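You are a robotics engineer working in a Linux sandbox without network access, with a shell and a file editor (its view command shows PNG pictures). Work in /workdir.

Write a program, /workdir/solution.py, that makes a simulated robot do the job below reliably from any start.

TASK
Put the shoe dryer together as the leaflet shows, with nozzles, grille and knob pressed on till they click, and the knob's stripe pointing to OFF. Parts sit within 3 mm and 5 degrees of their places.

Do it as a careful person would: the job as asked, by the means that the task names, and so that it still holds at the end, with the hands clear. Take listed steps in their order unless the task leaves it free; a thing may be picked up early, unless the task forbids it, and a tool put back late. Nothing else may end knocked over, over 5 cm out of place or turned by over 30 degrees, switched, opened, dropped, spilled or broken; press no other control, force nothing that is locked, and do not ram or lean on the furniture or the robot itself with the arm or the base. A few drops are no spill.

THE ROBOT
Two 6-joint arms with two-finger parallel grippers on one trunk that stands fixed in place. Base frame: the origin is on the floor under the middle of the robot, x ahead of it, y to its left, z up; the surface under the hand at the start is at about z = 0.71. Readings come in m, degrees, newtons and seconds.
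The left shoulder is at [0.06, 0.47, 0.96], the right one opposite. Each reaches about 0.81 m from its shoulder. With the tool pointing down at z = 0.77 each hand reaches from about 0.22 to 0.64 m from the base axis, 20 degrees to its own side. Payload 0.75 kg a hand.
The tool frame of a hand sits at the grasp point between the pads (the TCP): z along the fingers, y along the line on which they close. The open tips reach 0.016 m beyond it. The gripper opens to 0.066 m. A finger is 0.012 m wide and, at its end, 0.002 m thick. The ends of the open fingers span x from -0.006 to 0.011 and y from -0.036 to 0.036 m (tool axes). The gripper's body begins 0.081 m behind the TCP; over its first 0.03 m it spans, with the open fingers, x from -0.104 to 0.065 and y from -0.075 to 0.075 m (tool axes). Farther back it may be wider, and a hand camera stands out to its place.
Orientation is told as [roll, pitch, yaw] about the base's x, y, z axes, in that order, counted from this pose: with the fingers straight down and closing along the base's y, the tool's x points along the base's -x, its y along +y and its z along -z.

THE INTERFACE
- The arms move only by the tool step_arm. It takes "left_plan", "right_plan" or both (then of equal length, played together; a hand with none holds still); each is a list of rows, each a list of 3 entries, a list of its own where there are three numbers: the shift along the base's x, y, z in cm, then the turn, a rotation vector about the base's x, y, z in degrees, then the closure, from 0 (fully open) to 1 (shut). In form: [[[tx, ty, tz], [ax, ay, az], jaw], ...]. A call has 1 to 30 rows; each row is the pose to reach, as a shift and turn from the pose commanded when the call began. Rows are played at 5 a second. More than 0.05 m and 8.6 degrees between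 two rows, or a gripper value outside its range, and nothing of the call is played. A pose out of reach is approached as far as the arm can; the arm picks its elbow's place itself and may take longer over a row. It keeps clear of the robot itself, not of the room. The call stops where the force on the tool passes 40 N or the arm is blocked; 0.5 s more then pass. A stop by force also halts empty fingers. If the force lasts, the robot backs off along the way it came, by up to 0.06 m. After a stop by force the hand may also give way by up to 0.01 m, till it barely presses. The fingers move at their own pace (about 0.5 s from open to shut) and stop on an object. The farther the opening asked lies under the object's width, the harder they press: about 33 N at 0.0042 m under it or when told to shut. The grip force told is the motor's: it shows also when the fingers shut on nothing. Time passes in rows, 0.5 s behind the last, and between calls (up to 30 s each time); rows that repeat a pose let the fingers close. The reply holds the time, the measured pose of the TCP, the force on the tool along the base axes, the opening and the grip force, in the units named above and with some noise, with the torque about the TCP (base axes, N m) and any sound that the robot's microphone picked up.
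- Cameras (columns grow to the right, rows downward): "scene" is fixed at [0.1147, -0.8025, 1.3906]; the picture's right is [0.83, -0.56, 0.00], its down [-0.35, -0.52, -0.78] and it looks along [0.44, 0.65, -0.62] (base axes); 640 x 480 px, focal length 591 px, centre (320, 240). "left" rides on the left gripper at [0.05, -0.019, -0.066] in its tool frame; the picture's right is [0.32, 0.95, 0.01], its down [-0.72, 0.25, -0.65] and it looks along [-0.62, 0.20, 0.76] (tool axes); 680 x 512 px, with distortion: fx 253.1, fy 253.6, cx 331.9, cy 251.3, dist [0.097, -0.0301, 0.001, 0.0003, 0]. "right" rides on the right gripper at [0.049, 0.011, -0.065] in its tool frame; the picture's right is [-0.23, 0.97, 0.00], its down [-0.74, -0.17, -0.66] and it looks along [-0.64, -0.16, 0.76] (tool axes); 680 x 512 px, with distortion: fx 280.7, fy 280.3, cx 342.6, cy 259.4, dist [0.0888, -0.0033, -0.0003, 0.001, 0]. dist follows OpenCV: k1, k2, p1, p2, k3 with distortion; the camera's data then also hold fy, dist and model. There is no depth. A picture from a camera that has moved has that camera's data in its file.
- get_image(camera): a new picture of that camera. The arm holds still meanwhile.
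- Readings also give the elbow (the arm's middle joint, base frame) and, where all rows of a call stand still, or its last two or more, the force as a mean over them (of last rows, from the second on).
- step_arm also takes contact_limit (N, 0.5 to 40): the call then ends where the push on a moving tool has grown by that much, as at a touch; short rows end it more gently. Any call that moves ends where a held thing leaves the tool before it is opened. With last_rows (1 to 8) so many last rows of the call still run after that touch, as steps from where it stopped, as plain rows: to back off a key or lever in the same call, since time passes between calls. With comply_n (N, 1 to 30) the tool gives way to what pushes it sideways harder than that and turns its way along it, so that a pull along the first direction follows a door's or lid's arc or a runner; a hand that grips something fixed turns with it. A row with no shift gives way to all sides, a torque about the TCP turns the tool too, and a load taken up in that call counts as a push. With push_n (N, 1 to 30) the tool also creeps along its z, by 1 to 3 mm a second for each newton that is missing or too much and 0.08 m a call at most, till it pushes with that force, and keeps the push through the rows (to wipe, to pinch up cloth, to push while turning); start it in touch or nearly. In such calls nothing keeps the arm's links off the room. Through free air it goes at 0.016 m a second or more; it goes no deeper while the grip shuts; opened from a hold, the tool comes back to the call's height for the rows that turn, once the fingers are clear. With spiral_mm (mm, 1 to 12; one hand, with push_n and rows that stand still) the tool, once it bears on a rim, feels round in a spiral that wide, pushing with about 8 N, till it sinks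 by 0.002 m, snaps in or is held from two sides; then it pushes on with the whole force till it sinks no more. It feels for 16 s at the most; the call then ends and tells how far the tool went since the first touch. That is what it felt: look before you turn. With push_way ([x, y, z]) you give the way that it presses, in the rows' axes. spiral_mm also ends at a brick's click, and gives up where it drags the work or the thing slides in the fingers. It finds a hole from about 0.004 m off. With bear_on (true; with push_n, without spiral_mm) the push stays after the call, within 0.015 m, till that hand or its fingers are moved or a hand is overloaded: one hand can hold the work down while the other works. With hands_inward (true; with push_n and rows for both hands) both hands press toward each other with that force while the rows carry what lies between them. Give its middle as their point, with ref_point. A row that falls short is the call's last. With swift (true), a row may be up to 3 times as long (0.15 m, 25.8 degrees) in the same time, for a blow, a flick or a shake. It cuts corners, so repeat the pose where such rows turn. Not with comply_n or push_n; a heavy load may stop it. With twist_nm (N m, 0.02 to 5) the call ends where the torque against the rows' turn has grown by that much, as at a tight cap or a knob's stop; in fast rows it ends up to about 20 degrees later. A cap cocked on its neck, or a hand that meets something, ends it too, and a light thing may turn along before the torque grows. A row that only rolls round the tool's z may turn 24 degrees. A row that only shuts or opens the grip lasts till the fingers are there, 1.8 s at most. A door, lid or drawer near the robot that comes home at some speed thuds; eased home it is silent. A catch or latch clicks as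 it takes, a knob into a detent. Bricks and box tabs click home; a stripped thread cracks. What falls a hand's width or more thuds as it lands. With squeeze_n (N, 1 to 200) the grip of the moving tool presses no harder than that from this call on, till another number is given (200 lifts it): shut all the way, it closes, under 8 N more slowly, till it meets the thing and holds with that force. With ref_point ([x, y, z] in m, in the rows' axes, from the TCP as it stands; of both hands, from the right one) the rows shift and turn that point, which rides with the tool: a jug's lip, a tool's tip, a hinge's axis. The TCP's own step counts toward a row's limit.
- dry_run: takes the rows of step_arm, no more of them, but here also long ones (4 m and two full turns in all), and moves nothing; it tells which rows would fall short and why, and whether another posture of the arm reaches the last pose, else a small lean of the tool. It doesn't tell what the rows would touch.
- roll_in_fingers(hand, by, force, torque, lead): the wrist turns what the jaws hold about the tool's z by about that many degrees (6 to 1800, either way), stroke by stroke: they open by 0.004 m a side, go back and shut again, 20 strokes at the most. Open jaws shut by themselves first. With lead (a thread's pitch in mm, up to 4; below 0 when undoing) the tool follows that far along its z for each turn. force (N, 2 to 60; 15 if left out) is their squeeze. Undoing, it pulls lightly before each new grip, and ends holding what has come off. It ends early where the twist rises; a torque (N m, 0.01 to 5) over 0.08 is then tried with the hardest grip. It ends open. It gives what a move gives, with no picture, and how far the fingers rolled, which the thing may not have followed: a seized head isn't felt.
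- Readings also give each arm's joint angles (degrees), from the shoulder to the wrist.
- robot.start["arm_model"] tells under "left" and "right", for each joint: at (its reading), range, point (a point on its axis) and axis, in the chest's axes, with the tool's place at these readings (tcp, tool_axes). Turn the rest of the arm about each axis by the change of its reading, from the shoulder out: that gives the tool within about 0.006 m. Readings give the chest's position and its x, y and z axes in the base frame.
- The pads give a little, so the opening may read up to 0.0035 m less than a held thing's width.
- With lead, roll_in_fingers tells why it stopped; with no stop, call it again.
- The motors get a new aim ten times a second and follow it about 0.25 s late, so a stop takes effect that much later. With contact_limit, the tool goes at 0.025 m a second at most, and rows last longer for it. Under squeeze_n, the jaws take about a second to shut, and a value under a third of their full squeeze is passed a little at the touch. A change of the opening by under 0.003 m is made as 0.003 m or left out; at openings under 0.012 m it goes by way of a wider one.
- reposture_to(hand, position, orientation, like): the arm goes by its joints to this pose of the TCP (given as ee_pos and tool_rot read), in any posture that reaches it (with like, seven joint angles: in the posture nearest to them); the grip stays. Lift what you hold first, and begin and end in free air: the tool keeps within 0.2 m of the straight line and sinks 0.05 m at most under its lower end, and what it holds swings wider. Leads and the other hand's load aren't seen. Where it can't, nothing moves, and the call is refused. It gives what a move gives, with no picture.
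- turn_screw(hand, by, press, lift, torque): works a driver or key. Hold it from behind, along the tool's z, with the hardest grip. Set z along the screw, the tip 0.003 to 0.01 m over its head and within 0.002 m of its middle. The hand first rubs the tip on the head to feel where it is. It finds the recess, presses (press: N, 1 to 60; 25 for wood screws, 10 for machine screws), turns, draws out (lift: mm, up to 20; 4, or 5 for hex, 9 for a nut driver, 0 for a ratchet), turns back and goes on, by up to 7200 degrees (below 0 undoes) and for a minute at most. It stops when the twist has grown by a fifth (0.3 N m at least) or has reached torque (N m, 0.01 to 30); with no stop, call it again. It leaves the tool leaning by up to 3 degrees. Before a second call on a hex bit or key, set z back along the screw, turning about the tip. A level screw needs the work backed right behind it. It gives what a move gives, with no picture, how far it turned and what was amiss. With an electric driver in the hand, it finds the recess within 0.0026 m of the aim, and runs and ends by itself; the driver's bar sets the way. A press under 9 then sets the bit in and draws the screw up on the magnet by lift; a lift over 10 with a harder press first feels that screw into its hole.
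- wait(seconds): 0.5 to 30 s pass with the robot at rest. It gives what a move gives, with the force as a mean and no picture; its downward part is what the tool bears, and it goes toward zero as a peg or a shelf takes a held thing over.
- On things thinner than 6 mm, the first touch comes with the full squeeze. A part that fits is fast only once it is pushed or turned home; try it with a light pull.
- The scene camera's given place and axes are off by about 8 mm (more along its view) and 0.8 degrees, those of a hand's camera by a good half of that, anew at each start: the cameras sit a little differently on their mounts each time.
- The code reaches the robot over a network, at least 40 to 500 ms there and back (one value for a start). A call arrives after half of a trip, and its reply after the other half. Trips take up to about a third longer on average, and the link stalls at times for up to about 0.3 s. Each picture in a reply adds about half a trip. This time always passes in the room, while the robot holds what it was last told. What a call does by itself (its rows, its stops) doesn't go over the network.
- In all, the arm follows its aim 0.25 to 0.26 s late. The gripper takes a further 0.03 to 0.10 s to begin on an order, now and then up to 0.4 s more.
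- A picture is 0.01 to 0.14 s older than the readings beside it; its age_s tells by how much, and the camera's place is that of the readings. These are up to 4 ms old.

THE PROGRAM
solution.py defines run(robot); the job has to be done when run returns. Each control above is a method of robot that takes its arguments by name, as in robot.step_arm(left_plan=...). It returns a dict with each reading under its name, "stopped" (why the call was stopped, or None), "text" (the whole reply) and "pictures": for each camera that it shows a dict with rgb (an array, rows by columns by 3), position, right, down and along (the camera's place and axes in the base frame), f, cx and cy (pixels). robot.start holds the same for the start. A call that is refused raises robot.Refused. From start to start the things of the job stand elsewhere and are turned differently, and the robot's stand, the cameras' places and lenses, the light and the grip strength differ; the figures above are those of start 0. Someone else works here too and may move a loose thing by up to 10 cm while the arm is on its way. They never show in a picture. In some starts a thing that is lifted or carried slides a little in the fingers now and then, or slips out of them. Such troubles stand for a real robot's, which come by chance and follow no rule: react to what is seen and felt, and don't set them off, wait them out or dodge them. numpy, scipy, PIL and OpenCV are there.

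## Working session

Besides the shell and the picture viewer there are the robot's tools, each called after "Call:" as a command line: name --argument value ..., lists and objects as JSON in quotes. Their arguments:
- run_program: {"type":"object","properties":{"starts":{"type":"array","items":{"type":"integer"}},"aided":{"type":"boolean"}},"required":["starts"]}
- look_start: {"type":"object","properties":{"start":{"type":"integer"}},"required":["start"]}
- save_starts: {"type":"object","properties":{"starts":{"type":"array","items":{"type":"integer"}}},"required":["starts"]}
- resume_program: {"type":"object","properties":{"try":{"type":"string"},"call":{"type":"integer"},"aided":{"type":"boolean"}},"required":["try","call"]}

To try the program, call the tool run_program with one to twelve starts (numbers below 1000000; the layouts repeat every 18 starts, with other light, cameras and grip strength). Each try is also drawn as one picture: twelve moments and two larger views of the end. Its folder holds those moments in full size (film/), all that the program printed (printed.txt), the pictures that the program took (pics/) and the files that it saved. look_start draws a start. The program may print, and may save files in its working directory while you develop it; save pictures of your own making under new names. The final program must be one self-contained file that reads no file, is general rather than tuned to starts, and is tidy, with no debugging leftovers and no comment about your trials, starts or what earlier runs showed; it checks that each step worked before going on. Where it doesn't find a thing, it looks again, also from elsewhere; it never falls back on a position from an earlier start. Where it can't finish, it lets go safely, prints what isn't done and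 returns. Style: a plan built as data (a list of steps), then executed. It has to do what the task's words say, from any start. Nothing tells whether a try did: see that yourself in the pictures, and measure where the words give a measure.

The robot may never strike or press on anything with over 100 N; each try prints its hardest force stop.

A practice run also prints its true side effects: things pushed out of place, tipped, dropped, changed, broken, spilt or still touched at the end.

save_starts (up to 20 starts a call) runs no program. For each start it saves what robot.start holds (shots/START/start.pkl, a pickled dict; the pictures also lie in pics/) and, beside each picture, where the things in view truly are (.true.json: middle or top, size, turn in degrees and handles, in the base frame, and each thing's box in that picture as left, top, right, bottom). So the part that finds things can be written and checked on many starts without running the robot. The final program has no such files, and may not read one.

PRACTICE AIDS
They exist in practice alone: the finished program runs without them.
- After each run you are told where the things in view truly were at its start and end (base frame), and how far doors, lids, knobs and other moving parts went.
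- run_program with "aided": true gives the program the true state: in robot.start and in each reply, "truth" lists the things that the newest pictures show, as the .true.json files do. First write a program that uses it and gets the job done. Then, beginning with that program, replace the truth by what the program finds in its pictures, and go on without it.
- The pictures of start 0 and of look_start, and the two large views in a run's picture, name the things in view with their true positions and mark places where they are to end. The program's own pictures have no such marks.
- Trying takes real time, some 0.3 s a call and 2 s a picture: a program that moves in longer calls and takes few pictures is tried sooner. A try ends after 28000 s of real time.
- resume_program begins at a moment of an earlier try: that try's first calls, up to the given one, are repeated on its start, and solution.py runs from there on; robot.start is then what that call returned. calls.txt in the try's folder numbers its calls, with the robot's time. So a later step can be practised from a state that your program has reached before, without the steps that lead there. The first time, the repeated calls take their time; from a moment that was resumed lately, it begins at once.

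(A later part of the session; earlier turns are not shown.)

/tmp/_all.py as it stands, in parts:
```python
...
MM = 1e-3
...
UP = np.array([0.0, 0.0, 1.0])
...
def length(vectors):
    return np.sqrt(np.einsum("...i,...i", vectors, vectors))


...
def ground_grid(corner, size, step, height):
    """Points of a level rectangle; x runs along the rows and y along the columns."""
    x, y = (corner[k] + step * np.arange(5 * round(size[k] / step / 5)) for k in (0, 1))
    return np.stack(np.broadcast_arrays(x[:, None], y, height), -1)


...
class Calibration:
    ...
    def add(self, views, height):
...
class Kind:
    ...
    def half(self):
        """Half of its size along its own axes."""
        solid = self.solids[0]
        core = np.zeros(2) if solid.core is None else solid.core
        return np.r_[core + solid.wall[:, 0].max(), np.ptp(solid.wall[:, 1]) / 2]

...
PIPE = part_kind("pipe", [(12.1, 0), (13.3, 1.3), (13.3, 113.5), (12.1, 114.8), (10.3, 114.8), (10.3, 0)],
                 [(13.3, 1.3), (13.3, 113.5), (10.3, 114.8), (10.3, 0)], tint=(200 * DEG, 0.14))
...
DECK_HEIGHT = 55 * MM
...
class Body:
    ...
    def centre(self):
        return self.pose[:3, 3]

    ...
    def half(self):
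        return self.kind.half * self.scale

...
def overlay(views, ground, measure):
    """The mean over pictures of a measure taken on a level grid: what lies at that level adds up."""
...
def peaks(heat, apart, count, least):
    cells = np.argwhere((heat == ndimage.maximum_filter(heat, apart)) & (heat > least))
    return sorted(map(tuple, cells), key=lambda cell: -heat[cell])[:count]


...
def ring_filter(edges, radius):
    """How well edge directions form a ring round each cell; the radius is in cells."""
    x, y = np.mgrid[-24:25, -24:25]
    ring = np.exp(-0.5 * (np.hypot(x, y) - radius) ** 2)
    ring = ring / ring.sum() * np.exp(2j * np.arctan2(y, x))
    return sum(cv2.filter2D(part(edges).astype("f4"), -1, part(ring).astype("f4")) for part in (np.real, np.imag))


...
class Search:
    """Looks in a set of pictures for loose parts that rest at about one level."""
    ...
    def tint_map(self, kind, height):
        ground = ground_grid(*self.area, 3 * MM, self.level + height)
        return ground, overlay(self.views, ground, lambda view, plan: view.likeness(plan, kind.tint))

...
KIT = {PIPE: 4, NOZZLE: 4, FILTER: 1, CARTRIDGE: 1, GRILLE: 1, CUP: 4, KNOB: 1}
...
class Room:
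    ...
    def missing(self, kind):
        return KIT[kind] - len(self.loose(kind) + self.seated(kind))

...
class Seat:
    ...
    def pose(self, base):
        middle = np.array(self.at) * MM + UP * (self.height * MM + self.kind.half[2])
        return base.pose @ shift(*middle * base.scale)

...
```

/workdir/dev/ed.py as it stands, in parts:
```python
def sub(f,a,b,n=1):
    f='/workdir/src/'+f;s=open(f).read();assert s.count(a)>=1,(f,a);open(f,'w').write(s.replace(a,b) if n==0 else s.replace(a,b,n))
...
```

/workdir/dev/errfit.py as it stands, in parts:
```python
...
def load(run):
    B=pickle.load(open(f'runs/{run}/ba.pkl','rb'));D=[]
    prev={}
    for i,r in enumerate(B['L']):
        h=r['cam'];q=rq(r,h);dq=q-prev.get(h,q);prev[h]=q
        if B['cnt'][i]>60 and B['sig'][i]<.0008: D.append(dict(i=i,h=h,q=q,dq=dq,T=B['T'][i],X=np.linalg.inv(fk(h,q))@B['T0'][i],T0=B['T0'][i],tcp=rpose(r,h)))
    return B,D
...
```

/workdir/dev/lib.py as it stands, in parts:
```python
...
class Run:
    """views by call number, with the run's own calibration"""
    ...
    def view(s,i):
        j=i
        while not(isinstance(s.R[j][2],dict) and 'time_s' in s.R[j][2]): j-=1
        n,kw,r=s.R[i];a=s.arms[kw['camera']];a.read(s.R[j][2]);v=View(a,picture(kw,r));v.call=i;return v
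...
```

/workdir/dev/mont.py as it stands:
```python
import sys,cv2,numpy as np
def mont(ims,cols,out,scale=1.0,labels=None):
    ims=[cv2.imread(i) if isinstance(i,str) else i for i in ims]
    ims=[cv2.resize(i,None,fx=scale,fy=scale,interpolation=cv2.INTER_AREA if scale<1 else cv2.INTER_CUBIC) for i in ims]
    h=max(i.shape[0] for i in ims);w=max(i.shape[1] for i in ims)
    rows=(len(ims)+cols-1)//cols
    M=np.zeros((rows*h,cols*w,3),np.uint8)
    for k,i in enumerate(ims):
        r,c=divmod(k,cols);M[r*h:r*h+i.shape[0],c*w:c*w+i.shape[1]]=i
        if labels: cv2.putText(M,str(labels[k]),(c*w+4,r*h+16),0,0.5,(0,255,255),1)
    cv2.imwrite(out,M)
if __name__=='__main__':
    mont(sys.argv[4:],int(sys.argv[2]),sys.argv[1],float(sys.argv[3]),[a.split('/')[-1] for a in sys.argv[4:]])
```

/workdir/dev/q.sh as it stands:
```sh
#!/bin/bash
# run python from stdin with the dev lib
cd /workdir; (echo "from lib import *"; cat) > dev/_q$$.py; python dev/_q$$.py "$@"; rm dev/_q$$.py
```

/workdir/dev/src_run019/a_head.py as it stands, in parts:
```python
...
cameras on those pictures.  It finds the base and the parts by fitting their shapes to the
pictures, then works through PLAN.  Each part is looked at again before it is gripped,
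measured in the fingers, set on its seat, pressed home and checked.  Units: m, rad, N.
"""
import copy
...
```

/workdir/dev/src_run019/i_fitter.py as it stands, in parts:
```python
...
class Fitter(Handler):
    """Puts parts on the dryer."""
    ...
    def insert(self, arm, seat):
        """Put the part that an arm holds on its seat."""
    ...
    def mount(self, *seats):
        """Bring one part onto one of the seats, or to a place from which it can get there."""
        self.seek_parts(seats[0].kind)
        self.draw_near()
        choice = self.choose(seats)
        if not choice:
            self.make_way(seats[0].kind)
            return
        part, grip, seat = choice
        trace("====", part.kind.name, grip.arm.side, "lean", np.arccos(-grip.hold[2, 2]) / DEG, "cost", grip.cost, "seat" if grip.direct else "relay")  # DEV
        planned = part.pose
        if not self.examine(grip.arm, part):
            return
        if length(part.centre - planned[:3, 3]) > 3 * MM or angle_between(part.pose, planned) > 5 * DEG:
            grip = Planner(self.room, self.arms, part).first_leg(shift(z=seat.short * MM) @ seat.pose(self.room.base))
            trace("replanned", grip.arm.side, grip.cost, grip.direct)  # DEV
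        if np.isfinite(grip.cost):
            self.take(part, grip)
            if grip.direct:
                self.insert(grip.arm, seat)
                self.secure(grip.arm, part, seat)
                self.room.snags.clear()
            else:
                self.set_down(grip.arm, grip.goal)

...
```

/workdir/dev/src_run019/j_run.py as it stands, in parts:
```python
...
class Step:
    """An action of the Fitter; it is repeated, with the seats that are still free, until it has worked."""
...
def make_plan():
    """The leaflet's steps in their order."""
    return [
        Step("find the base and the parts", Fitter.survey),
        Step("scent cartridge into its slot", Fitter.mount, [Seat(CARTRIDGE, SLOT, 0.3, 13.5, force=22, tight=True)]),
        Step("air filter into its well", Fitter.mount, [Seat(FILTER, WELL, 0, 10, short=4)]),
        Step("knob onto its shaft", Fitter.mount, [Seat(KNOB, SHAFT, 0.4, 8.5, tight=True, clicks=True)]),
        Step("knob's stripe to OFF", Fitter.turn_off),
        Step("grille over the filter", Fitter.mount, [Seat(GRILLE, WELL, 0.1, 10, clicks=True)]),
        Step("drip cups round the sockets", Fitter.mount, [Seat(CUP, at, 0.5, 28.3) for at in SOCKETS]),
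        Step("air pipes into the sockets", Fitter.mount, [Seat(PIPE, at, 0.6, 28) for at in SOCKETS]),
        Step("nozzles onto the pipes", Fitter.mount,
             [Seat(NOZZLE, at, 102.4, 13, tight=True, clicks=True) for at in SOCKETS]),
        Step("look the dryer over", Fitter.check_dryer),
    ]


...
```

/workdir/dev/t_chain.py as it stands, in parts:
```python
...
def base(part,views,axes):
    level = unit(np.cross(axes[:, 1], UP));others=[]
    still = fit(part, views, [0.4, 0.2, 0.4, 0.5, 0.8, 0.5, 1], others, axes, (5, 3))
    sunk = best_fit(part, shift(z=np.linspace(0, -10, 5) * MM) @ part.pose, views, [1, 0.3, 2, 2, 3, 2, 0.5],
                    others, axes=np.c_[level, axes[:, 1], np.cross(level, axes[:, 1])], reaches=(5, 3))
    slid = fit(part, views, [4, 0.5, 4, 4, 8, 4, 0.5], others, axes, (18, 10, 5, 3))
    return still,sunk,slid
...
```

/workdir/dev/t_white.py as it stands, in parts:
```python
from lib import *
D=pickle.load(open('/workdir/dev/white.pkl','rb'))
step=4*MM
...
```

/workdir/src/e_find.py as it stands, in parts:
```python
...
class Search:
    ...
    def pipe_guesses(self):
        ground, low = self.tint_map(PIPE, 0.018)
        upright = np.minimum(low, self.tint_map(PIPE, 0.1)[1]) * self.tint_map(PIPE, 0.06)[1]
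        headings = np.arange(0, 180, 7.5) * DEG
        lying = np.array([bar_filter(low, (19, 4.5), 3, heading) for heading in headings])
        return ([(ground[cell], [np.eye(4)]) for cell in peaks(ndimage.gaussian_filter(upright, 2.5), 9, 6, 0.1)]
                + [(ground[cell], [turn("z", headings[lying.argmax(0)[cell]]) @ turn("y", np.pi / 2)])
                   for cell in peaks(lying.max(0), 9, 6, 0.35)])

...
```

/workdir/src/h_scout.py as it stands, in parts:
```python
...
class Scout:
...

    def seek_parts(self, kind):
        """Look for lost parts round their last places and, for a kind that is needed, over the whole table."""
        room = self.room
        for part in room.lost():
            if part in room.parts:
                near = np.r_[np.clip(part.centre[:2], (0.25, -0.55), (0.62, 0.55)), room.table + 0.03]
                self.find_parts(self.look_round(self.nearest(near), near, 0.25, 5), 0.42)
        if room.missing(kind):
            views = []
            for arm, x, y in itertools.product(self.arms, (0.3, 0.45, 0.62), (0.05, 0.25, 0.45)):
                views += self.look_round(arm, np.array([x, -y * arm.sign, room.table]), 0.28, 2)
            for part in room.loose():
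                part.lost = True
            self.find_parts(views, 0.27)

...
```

View /tmp/a.png

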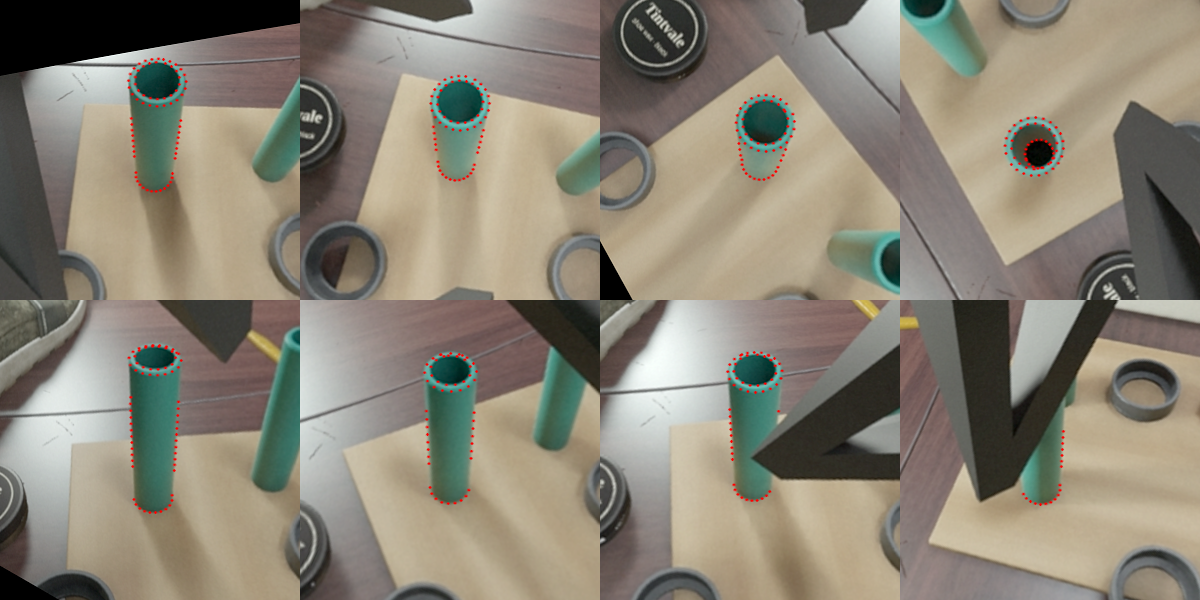

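```bash
cd /workdir && cat > dev/t_pg.py <<'E'
from lib import *
res={}
for run in sys.argv[2:]:
    run=os.path.basename(run)
    try: r=Run(run)
    except Exception: continue
    c=[k for k in r.K if k[1]=='room'][0][0];V=[r.view(i) for i in [i for i in r.pics if i<=c][-32:]]
    S=Search(V,r.base.centre[2]-DECK_HEIGHT*r.base.scale,r.base.scale)
    T=[b.centre[:2] for b in r.bodies if b.kind is PIPE and abs(b.pose[2,2])>.9]+[np.array([.495,.398])]*(run=='019_start81')
    g,low=S.tint_map(PIPE,.018);mid=S.tint_map(PIPE,.06)[1];high=S.tint_map(PIPE,.1)[1]
    E=overlay(V,g+UP*(2*PIPE.half[2]*S.scale+.005-.018),edge_directions);ring=ring_filter(E,11.8/3)
    G=ndimage.gaussian_filter
    H={'old':G(np.minimum(low,high)*mid,2.5),'mh':G(high*mid,2.5),'mh*ring':G(high*mid,2.5)*ring,'h*ring':G(high,2.5)*ring,'sum*ring':G((high+mid+low)/3,2.5)*ring}
    for k,h in H.items():
        P=peaks(h,9,8,-1);X=np.array([g[p][:2] for p in P]);val=np.array([h[p] for p in P])
        used=set()
        for t in T:
            j=length(X-t).argmin();used.add(j);res.setdefault(k,[]).append((length(X[j]-t)/MM,j,val[j]))
        res.setdefault(k+' false',[]).append((0,0,max(v for j,v in enumerate(val) if j not in used)))
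pickle.dump(res,open(sys.argv[1],'wb'))
E
(python dev/t_pg.py /tmp/p1 runs/019_* runs/012_*  & python dev/t_pg.py /tmp/p2 runs/017_* runs/014_*; wait); dev/q.sh <<'E'
a,b=[pickle.load(open(f,'rb')) for f in('/tmp/p1','/tmp/p2')]
for k in a:
    A=np.array(a[k]+b[k]);print(k.ljust(15),len(A),'mm',np.percentile(A[:,0],[50,90,99,100]),'rank',A[:,1].max(),'val',np.percentile(A[:,2],[0,5,50,95,100]))
E
```

```text
old             188 mm [  3.38   6.64  12.73  19.03] rank 3.0 val [ 0.27  0.46  0.69  0.82  0.84]
old false       47 mm [ 0.00  0.00  0.00  0.00] rank 0.0 val [ 0.00  0.00  0.01  0.18  0.22]
mh              188 mm [  2.22   5.50   9.38  16.03] rank 3.0 val [ 0.52  0.66  0.79  0.85  0.87]
mh false        47 mm [ 0.00  0.00  0.00  0.00] rank 0.0 val [ 0.00  0.01  0.06  0.44  0.55]
mh*ring         188 mm [ 2.46  3.35  4.22  7.07] rank 3.0 val [ 0.28  0.37  0.47  0.56  0.60]
mh*ring false   47 mm [ 0.00  0.00  0.00  0.00] rank 0.0 val [ 0.01  0.02  0.03  0.08  0.13]
h*ring          188 mm [ 2.31  3.34  4.33  5.62] rank 3.0 val [ 0.44  0.46  0.54  0.61  0.64]
h*ring false    47 mm [ 0.00  0.00  0.00  0.00] rank 0.0 val [ 0.04  0.04  0.07  0.13  0.16]
sum*ring        188 mm [ 2.49  3.46  4.94  7.07] rank 3.0 val [ 0.33  0.41  0.50  0.58  0.62]
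sum*ring false  47 mm [ 0.00  0.00  0.00  0.00] rank 0.0 val [ 0.03  0.04  0.07  0.15  0.16]
```

```bash
cd /workdir && python - <<'E'
import sys;sys.path.insert(0,'/workdir/dev')
from ed import *
sub('e_find.py','''        ground, low = self.tint_map(PIPE, 0.018)
        upright = np.minimum(low, self.tint_map(PIPE, 0.1)[1]) * self.tint_map(PIPE, 0.06)[1]
''','''        (_, low), (ground, high) = self.tint_map(PIPE, 0.018), self.tint_map(PIPE, 0.1)
        tops = ground_grid(*self.area, 3 * MM, self.level + 5 * MM + 2 * PIPE.half[2] * self.scale)
        upright = ndimage.gaussian_filter(high, 2.5) * ring_filter(overlay(self.views, tops, edge_directions), 4)
''')
sub('e_find.py','''(_, low), (ground, high) = self''','''(ground, low), (_, high) = self''')
sub('e_find.py','''peaks(ndimage.gaussian_filter(upright, 2.5), 9, 6, 0.1)]''','''peaks(upright, 9, 6, 0.12)]''')
sub('h_scout.py','''    def seek_parts(self, kind):
        """Look for lost parts round their last places and, for a kind that is needed, over the whole table."""''','''    def seek_parts(self, kinds=KIT):
        """Look for lost parts round their last places and, for the kinds that are needed, over the whole table."""''')
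sub('h_scout.py','''        if room.missing(kind):
            views = []''','''        if any(map(room.missing, kinds)):
            views = []''')
sub('i_fitter.py','self.seek_parts(seats[0].kind)','self.seek_parts([seats[0].kind])')
sub('j_run.py','''        Step("find the base and the parts", Fitter.survey),
''','''        Step("find the base and the parts", Fitter.survey),
        Step("look again for parts that were not seen", Fitter.seek_parts),
''')
sub('a_head.py','then works through PLAN.  Each part is looked at again before it is gripped,\nmeasured in','then works through the steps of make_plan().  Each part is looked at again before\nit is gripped, measured in')
sub('a_head.py',' the fingers, set on its seat, pressed home and checked.  Units: m, rad, N.',' the fingers, set on its seat, pressed home and checked.\nUnits: m, rad, N.')
E
head -8 src/a_head.py; cat src/b_arm.py; cat dev/build.sh; cat dev/t_find2.py
```

```text
"""Assemble the shoe dryer with two soft arms and their hand cameras.

The robot first photographs the table from many postures and calibrates its own joints and
cameras on those pictures.  It finds the base and the parts by fitting their shapes to the
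pictures, then works through the steps of make_plan().  Each part is looked at again before
it is gripped, measured in the fingers, set on its seat, pressed home and checked.
Units: m, rad, N.
"""
# ---------------------------------------------------------------- arms

UPPER_ARM = np.array([0.05955, 0.0, 0.3])
FOREARM = 0.3
HAND = 0.19975
OPENING = 0.066
JOINT_LOW = np.array([-100, -95, 36, -168, 14, -168]) * DEG
JOINT_HIGH = np.array([120, 64, 165, 168, 120, 168]) * DEG
STIFFNESS = np.array([140.0, 235, 335, 78, 105, 10])      # N m / rad
# How far the joints hang under their aim and trail it: always, and per N m of the arm's weight.
SAG = np.array([[0, 0.05, 0.3, 0, 0.05, 0], [0, 0.2, 0, 0.7, 0.3, 0.8]]) * DEG
FRICTION = np.array([[0.13, 0.47, 0.36, 0.1, 0.15, 0.12], [0, 0.1, 0, 0, 0, 0]]) * DEG


class Arm:
    """Kinematics and friction-aware motion of one arm, planned in joint angles."""

    def __init__(self, robot, side):
        self.robot, self.side = robot, side
        self.sign = 1 if side == "right" else -1
        self.shoulder = np.array([0.06, -0.47 * self.sign, 0.96])
        self.correct(np.zeros(18))
        self.aim, self.aim_known = None, False      # the commanded joints
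        self.opening = OPENING      # the fingers go to it with the next rows
        self.load = self.held = None        # the part in the fingers, and its pose in the tool's frame
        self.taken_from = None
        self.heard = ""
        self.white, self.wood = np.ones(3, "f4"), 0.33      # how its camera shows these
        self.read(robot.start)

    def correct(self, errors):
        """Adopt a calibration: joint zeros, the camera's seat and the shoulder's seat."""
        self.errors = errors
        self.zeros, self.mount = errors[:6], nudge(errors[6:12])
        self.root = shift(*self.shoulder) @ nudge(errors[12:])

    def links(self, q, as_read=False):
        """Poses of the elbow, the wrist and the tool: the true ones, or as the robot reads them."""
        root, q = (shift(*self.shoulder), q) if as_read else (self.root, q + self.zeros)
        q = np.moveaxis(q, -1, 0)
        elbow = root @ turn("z", self.sign * q[0]) @ turn("y", q[1]) @ shift(*UPPER_ARM)
        wrist = elbow @ turn("y", q[2]) @ shift(z=FOREARM)
        tool = wrist @ turn("z", self.sign * q[3]) @ turn("y", q[4]) @ turn("z", self.sign * q[5])
        return elbow, wrist, tool @ shift(z=HAND)

    def tool_at(self, q, as_read=False):
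        return self.links(q, as_read)[2]

    def joints_for(self, tool, as_read=False):
        """Joint angles for tool poses, with the elbow up and the wrist bent forward."""
        tool = inverse(shift(*self.shoulder) if as_read else self.root) @ tool
        x, y, z = np.moveaxis(tool[..., :3, 3] - HAND * tool[..., :3, 2], -1, 0)
        upper, crook = length(UPPER_ARM), np.arctan2(UPPER_ARM[0], UPPER_ARM[2])
        cosine = (x * x + y * y + z * z - upper ** 2 - FOREARM ** 2) / (2 * upper * FOREARM)
        bend, waist = np.arccos(np.clip(cosine, -1, 1)), np.arctan2(y, x)
        pitch = np.arctan2(np.hypot(x, y), z) - np.arctan2(
            FOREARM * np.sin(bend), upper + FOREARM * np.cos(bend))
        m = turn("y", -pitch - bend) @ turn("z", -waist) @ tool
        q = np.stack([self.sign * waist, pitch - crook, bend + crook,
                      self.sign * np.arctan2(m[..., 1, 2], m[..., 0, 2]),
                      np.arccos(np.clip(m[..., 2, 2], -1, 1)),
                      self.sign * np.arctan2(m[..., 2, 1], -m[..., 2, 0])], -1)
        return q if as_read else q - self.zeros

    @staticmethod
    def leeway(q):
        """How far postures lie inside the joint ranges in use; negative outside."""
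        return np.minimum(q - JOINT_LOW, JOINT_HIGH - q).min(-1)

    @property
    def tool(self):
        return self.tool_at(self.q)

    def jacobian(self, q, point=np.zeros(3)):
        """Motion of a point of the tool for each joint, 6 x 3."""
        moved = self.tool_at(q + 1e-5 * np.eye(7, 6)) @ np.r_[point, 1]
        return (moved[:6, :3] - moved[6, :3]) / 1e-5

    def weight_torque(self, q):
        elbow, wrist, tool = self.links(q[..., None, :] + 1e-5 * np.eye(7, 6))
        energy = (9.05 * elbow[..., 2, 3] + 10.5 * wrist[..., 2, 3]
                  + 0.755 * tool[..., 2, 2] - 0.137 * tool[..., 2, 0])
        return (energy[..., 6:] - energy[..., :6]) / 1e-5

    def lag(self, q, way):
        """How far the joints rest from their aim after moving one way (1, -1, or 0 for neither)."""
        weight = self.weight_torque(q)
        return SAG[0] + SAG[1] * weight - way * (FRICTION[0] + FRICTION[1] * np.abs(weight))

    def read(self, reply):
        self.heard += str(reply.get("heard", ""))
        if self.side + "_ee_pos" in reply:
            told = shift(*reply[self.side + "_ee_pos"])
            told[:3, :3] = Rotation.from_euler("xyz", reply[self.side + "_tool_rot"], True).as_matrix()
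            self.q = self.joints_for(told @ turn("y", np.pi), as_read=True)
            self.width = reply[self.side + "_gripper_width"]
            if self.load:
                self.load.pose = self.tool @ self.held

    def hold(self, part, pose):
        """Note that a part is in the fingers, at this pose in the room."""
        self.load, self.held, part.pose = part, inverse(self.tool) @ pose, pose

    def dropped_load(self):
        return self.load and self.width < 8 * MM

    def clicked(self):
        return "snap" in self.heard

    def look(self):
        reply = self.robot.get_image(camera=self.side)
        self.read(reply)
        return View(self, reply["pictures"][self.side])

    def regain_aim(self):
        """In free air, command the present posture outright, as rows count from the last command."""
        if not self.aim_known:
            self.aim = self.q - self.lag(self.q, 0)
            told = self.tool_at(self.aim, as_read=True) @ turn("y", np.pi)
            self.read(self.robot.reposture_to(
                hand=self.side, position=told[:3, 3].tolist(),
                orientation=Rotation.from_matrix(told[:3, :3]).as_euler("xyz", True).tolist(),
                like=np.insert(self.aim / DEG, 2, 0).tolist()))
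            self.aim_known = True

    def play(self, aims):
        """Send joint aims as rows; a Setback if the robot cuts them short."""
        closure = float(np.clip(1 - self.opening / OPENING, 0, 1))
        for first in range(0, len(aims), 30):
            begin, batch = self.tool_at(self.aim, as_read=True), aims[first:first + 30]
            poses = self.tool_at(batch, as_read=True)
            shifts = (poses[:, :3, 3] - begin[:3, 3]) * 100
            turns = Rotation.from_matrix(poses[:, :3, :3] @ begin[:3, :3].T).as_rotvec(True)
            rows = [[s, t, closure] for s, t in zip(shifts.tolist(), turns.tolist())]
            reply = self.robot.step_arm(**{self.side + "_plan": rows})
            self.read(reply)
            self.aim = batch[-1]
            if reply["stopped"] or "out of reach" in reply["text"]:
                self.aim, self.aim_known = self.q, False
                raise Setback(reply["stopped"] or f"a pose was out of the {self.side} arm's reach")
            if self.dropped_load():
                raise Setback(f"the {self.load.kind.name} slipped out of the fingers")

    def glide(self, aims, pace):
        """Play a smooth run of rows from the present aim through the given ones."""
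        aims = resampled(np.vstack([self.aim, aims]), 8 * len(aims) + 1)
        poses = self.tool_at(aims, as_read=True)
        rows = np.maximum(length(np.diff(poses[:, :3, 3], axis=0)) / 0.045,
                          angle_between(poses[1:], poses[:-1]) / (8 * DEG)) / pace
        rows = np.r_[0, np.cumsum(rows + 1e-9)]
        count = int(np.ceil(rows[-1] + 1.7))
        speed = np.minimum(1, np.minimum(np.arange(1, count + 1) / 2, np.arange(count, 0, -1) / 3.3))
        marks = np.r_[np.cumsum(speed) / speed.sum(), 1] * rows[-1]
        self.play(np.stack([np.interp(marks, rows, column) for column in aims.T], -1))

    def follow(self, postures, pace=0.9):
        """Move through postures, aiming ahead of each joint by its sag and friction."""
        aims = []
        for begin, end in zip([self.q, *postures], postures):
            stretch = np.linspace(begin, end, 6)
            stretch[0] += (end - begin) * min(0.1, 2 * DEG / (np.abs(end - begin).max() + 1e-9))
            aims.append(stretch - self.lag(stretch, np.clip((end - begin) / (0.1 * DEG), -1, 1)))
        self.glide(np.vstack(aims), pace)

    def posture_for(self, tool):
        """Like joints_for, near the present posture; a Setback for poses out of reach."""
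        q = self.joints_for(tool)
        if self.leeway(q).min() < -5.5 * DEG or np.abs(q - self.q).max() > 80 * DEG:
            raise Setback(f"the {self.side} arm can't take that pose")
        return q

    def move(self, tool, pace=0.3):
        """Move the tool straight to a pose nearby."""
        twist = twist_of(inverse(self.tool) @ tool)
        shares = np.linspace(0, 1, 2 + int(length(twist[:3]) / 0.02))[1:]
        self.follow(self.posture_for(np.array([self.tool @ nudge(twist * share) for share in shares])), pace)

    def miss(self, tool, point):
        """How far a point of the tool lies from where it would at the given pose."""
        return to_world(self.tool, point) - to_world(tool, point)

    def settle(self, tool, point, tolerance):
        """Move to a pose, and again until a point of the tool is there or is held up; gives its miss."""
        for repeats in range(5):
            self.move(tool, 0.15)
            trace("settle", self.miss(tool, point) / MM, (self.q - self.joints_for(tool)) / DEG)  # DEV
            miss = length(self.miss(tool, point) * [1, 1, 0.6])
            if miss < tolerance or (repeats and miss > 6 * MM):
                break
        return miss

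    def feel_down(self, tool, sway):
        """Sink slowly to a pose, wavering by an angle in the waist and the wrist."""
        begin, end = self.posture_for(np.array([shift(z=self.tool[2, 3] - tool[2, 3]) @ tool, tool]))
        time = np.linspace(0, 1, 29 if sway else 7)
        aims = np.linspace(begin, end, len(time)) - self.lag(end, np.clip((end - begin) / (0.1 * DEG), -1, 1))
        aims[:, [0, 4]] += (sway * np.minimum(1, 6 - 6 * time) * np.sin(np.outer([11, 7], np.pi * time))).T
        self.play(np.vstack([aims, aims[-1]]))

    def push(self, tool, point, force):
        """Bear straight down with a point of the tool, on the way to a pose below."""
        height = max(0.0, self.miss(tool, point)[2] - 3 * MM)
        above, q = self.posture_for(shift(z=np.array([height + 5 * MM, height])) @ tool)
        way = np.clip((q - above) / (0.1 * DEG), -1, 1) * (force > 0)
        self.glide([q - self.lag(q, way) - self.jacobian(q, point) @ UP * force / STIFFNESS], 0.15)
        trace("push", force, self.miss(tool, point) / MM, _ROBOT.last[self.side + "_wrist_force"], self.heard)  # DEV

    def bear_down(self, tool, point, forces, height=-1.0, least=0):
        """Push harder and harder, till a click or, from the least force on, till the point is under a height."""
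        for force in forces:
            if self.clicked():
                break
            try:
                self.push(tool, point, force)
            except Setback:
                if self.dropped_load():
                    raise
                break
            if force >= least and self.miss(tool, point)[2] < height:
                break

    def work_fingers(self, opening):
        self.opening = opening
        self.play(np.array([self.aim] * 3))


def resampled(points, count):
    """Evenly numbered points along a polyline."""
    marks = np.linspace(0, len(points) - 1, count)
    return np.stack([np.interp(marks, np.arange(len(points)), column) for column in points.T], -1)


#!/bin/bash
# build.sh -> test build with recorder; build.sh final -> clean build
cd /workdir
if [ "$1" = final ]; then cat src/*.py | grep -v '# DEV$' > solution.py; else cat src/*.py $1 dev/rec.py > solution.py; fi
python -c "import solution" && wc -l solution.py
from lib import *
import lib
for run in sys.argv[1:]:
    run=os.path.basename(run);r=Run(run);V=[r.view(i) for i in r.pics[:32]];L=[]
    lib.trace=lambda *a: L.append(a)
    F=Fitter.__new__(Fitter);F.arms,F.room=list(r.arms.values()),Room(r.base);t=time.time();F.find_parts(V,.27);print("%.0fs"%(time.time()-t),end=" ")
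    ang=max(np.arccos(min(1,(abs if b.kind.two_ended else float)(min([p for p in F.room.parts if p.kind is b.kind],key=lambda p:length(p.centre-b.centre)).pose[:3,2]@b.pose[:3,2])))/DEG for b in r.bodies[1:]);print("%3d"%ang,end=" ")
    d=[min([length(p.centre-b.centre) for p in F.room.parts if p.kind is b.kind] or [1]) for b in r.bodies[1:]]
    last={a[1]:a[2] for a in L if a[0]=='rated'}
    print(run,len(F.room.parts),'%.1f'%(max(d)/MM),' '.join('%s %.2f/%.2f'%(k[:4],v[0],v[1] if len(v)>1 else 0) for k,v in last.items()))
```

```bash
cd /workdir && (python dev/t_find2.py runs/019_start{77,78,79,80,81,82} > /tmp/o1 2>&1 & python dev/t_find2.py runs/019_start{83,84,85,86,87} runs/017_start67 > /tmp/o2 2>&1; wait); cat /tmp/o1 /tmp/o2; bash dev/build.sh
```

```text
27s   0 019_start77 16 0.0 pipe 0.61/0.00 nozz 0.57/0.16 filt 0.67/0.00 cart 0.68/0.00 gril 0.77/0.41 drip 0.67/0.26 knob 0.66/0.64
31s   0 019_start78 16 0.2 pipe 0.61/0.00 nozz 0.60/0.00 filt 0.70/0.00 cart 0.74/0.00 gril 0.81/0.42 drip 0.60/0.18 knob 0.66/0.65
23s   0 019_start79 16 0.1 pipe 0.38/0.00 nozz 0.51/0.20 filt 0.69/0.00 cart 0.55/0.00 gril 0.73/0.34 drip 0.56/0.28 knob 0.61/0.61
33s   0 019_start80 16 0.0 pipe 0.64/0.25 nozz 0.53/0.08 filt 0.58/0.00 cart 0.66/0.00 gril 0.72/0.35 drip 0.60/0.30 knob 0.63/0.63
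30s   0 019_start81 16 0.1 pipe 0.54/0.00 nozz 0.55/0.31 filt 0.69/0.00 cart 0.66/0.00 gril 0.80/0.35 drip 0.70/0.36 knob 0.64/0.33
32s   0 019_start82 16 0.1 pipe 0.56/0.00 nozz 0.55/0.17 filt 0.58/0.00 cart 0.60/0.00 gril 0.68/0.31 drip 0.50/0.15 knob 0.60/0.59
28s   0 019_start83 16 0.0 pipe 0.63/0.00 nozz 0.57/0.16 filt 0.67/0.00 cart 0.72/0.00 gril 0.80/0.36 drip 0.57/0.25 knob 0.57/0.34
32s   0 019_start84 16 0.3 pipe 0.56/0.00 nozz 0.54/0.00 filt 0.77/0.00 cart 0.65/0.16 gril 0.79/0.38 drip 0.61/0.33 knob 0.71/0.46
32s   0 019_start85 16 0.0 pipe 0.49/0.00 nozz 0.51/0.35 filt 0.71/0.00 cart 0.71/0.00 gril 0.72/0.38 drip 0.58/0.21 knob 0.62/0.62
35s   0 019_start86 16 0.1 pipe 0.57/0.00 nozz 0.51/0.20 filt 0.68/0.00 cart 0.63/0.07 gril 0.75/0.34 drip 0.56/0.26 knob 0.58/0.58
31s   0 019_start87 16 0.1 pipe 0.68/0.26 nozz 0.51/0.25 filt 0.71/0.00 cart 0.57/0.00 gril 0.74/0.39 drip 0.54/0.22 knob 0.64/0.63
31s   1 017_start67 16 0.5 pipe 0.50/0.00 nozz 0.55/0.13 filt 0.72/0.00 cart 0.76/0.00 gril 0.77/0.39 drip 0.63/0.24 knob 0.62/0.62
2120 solution.py
```

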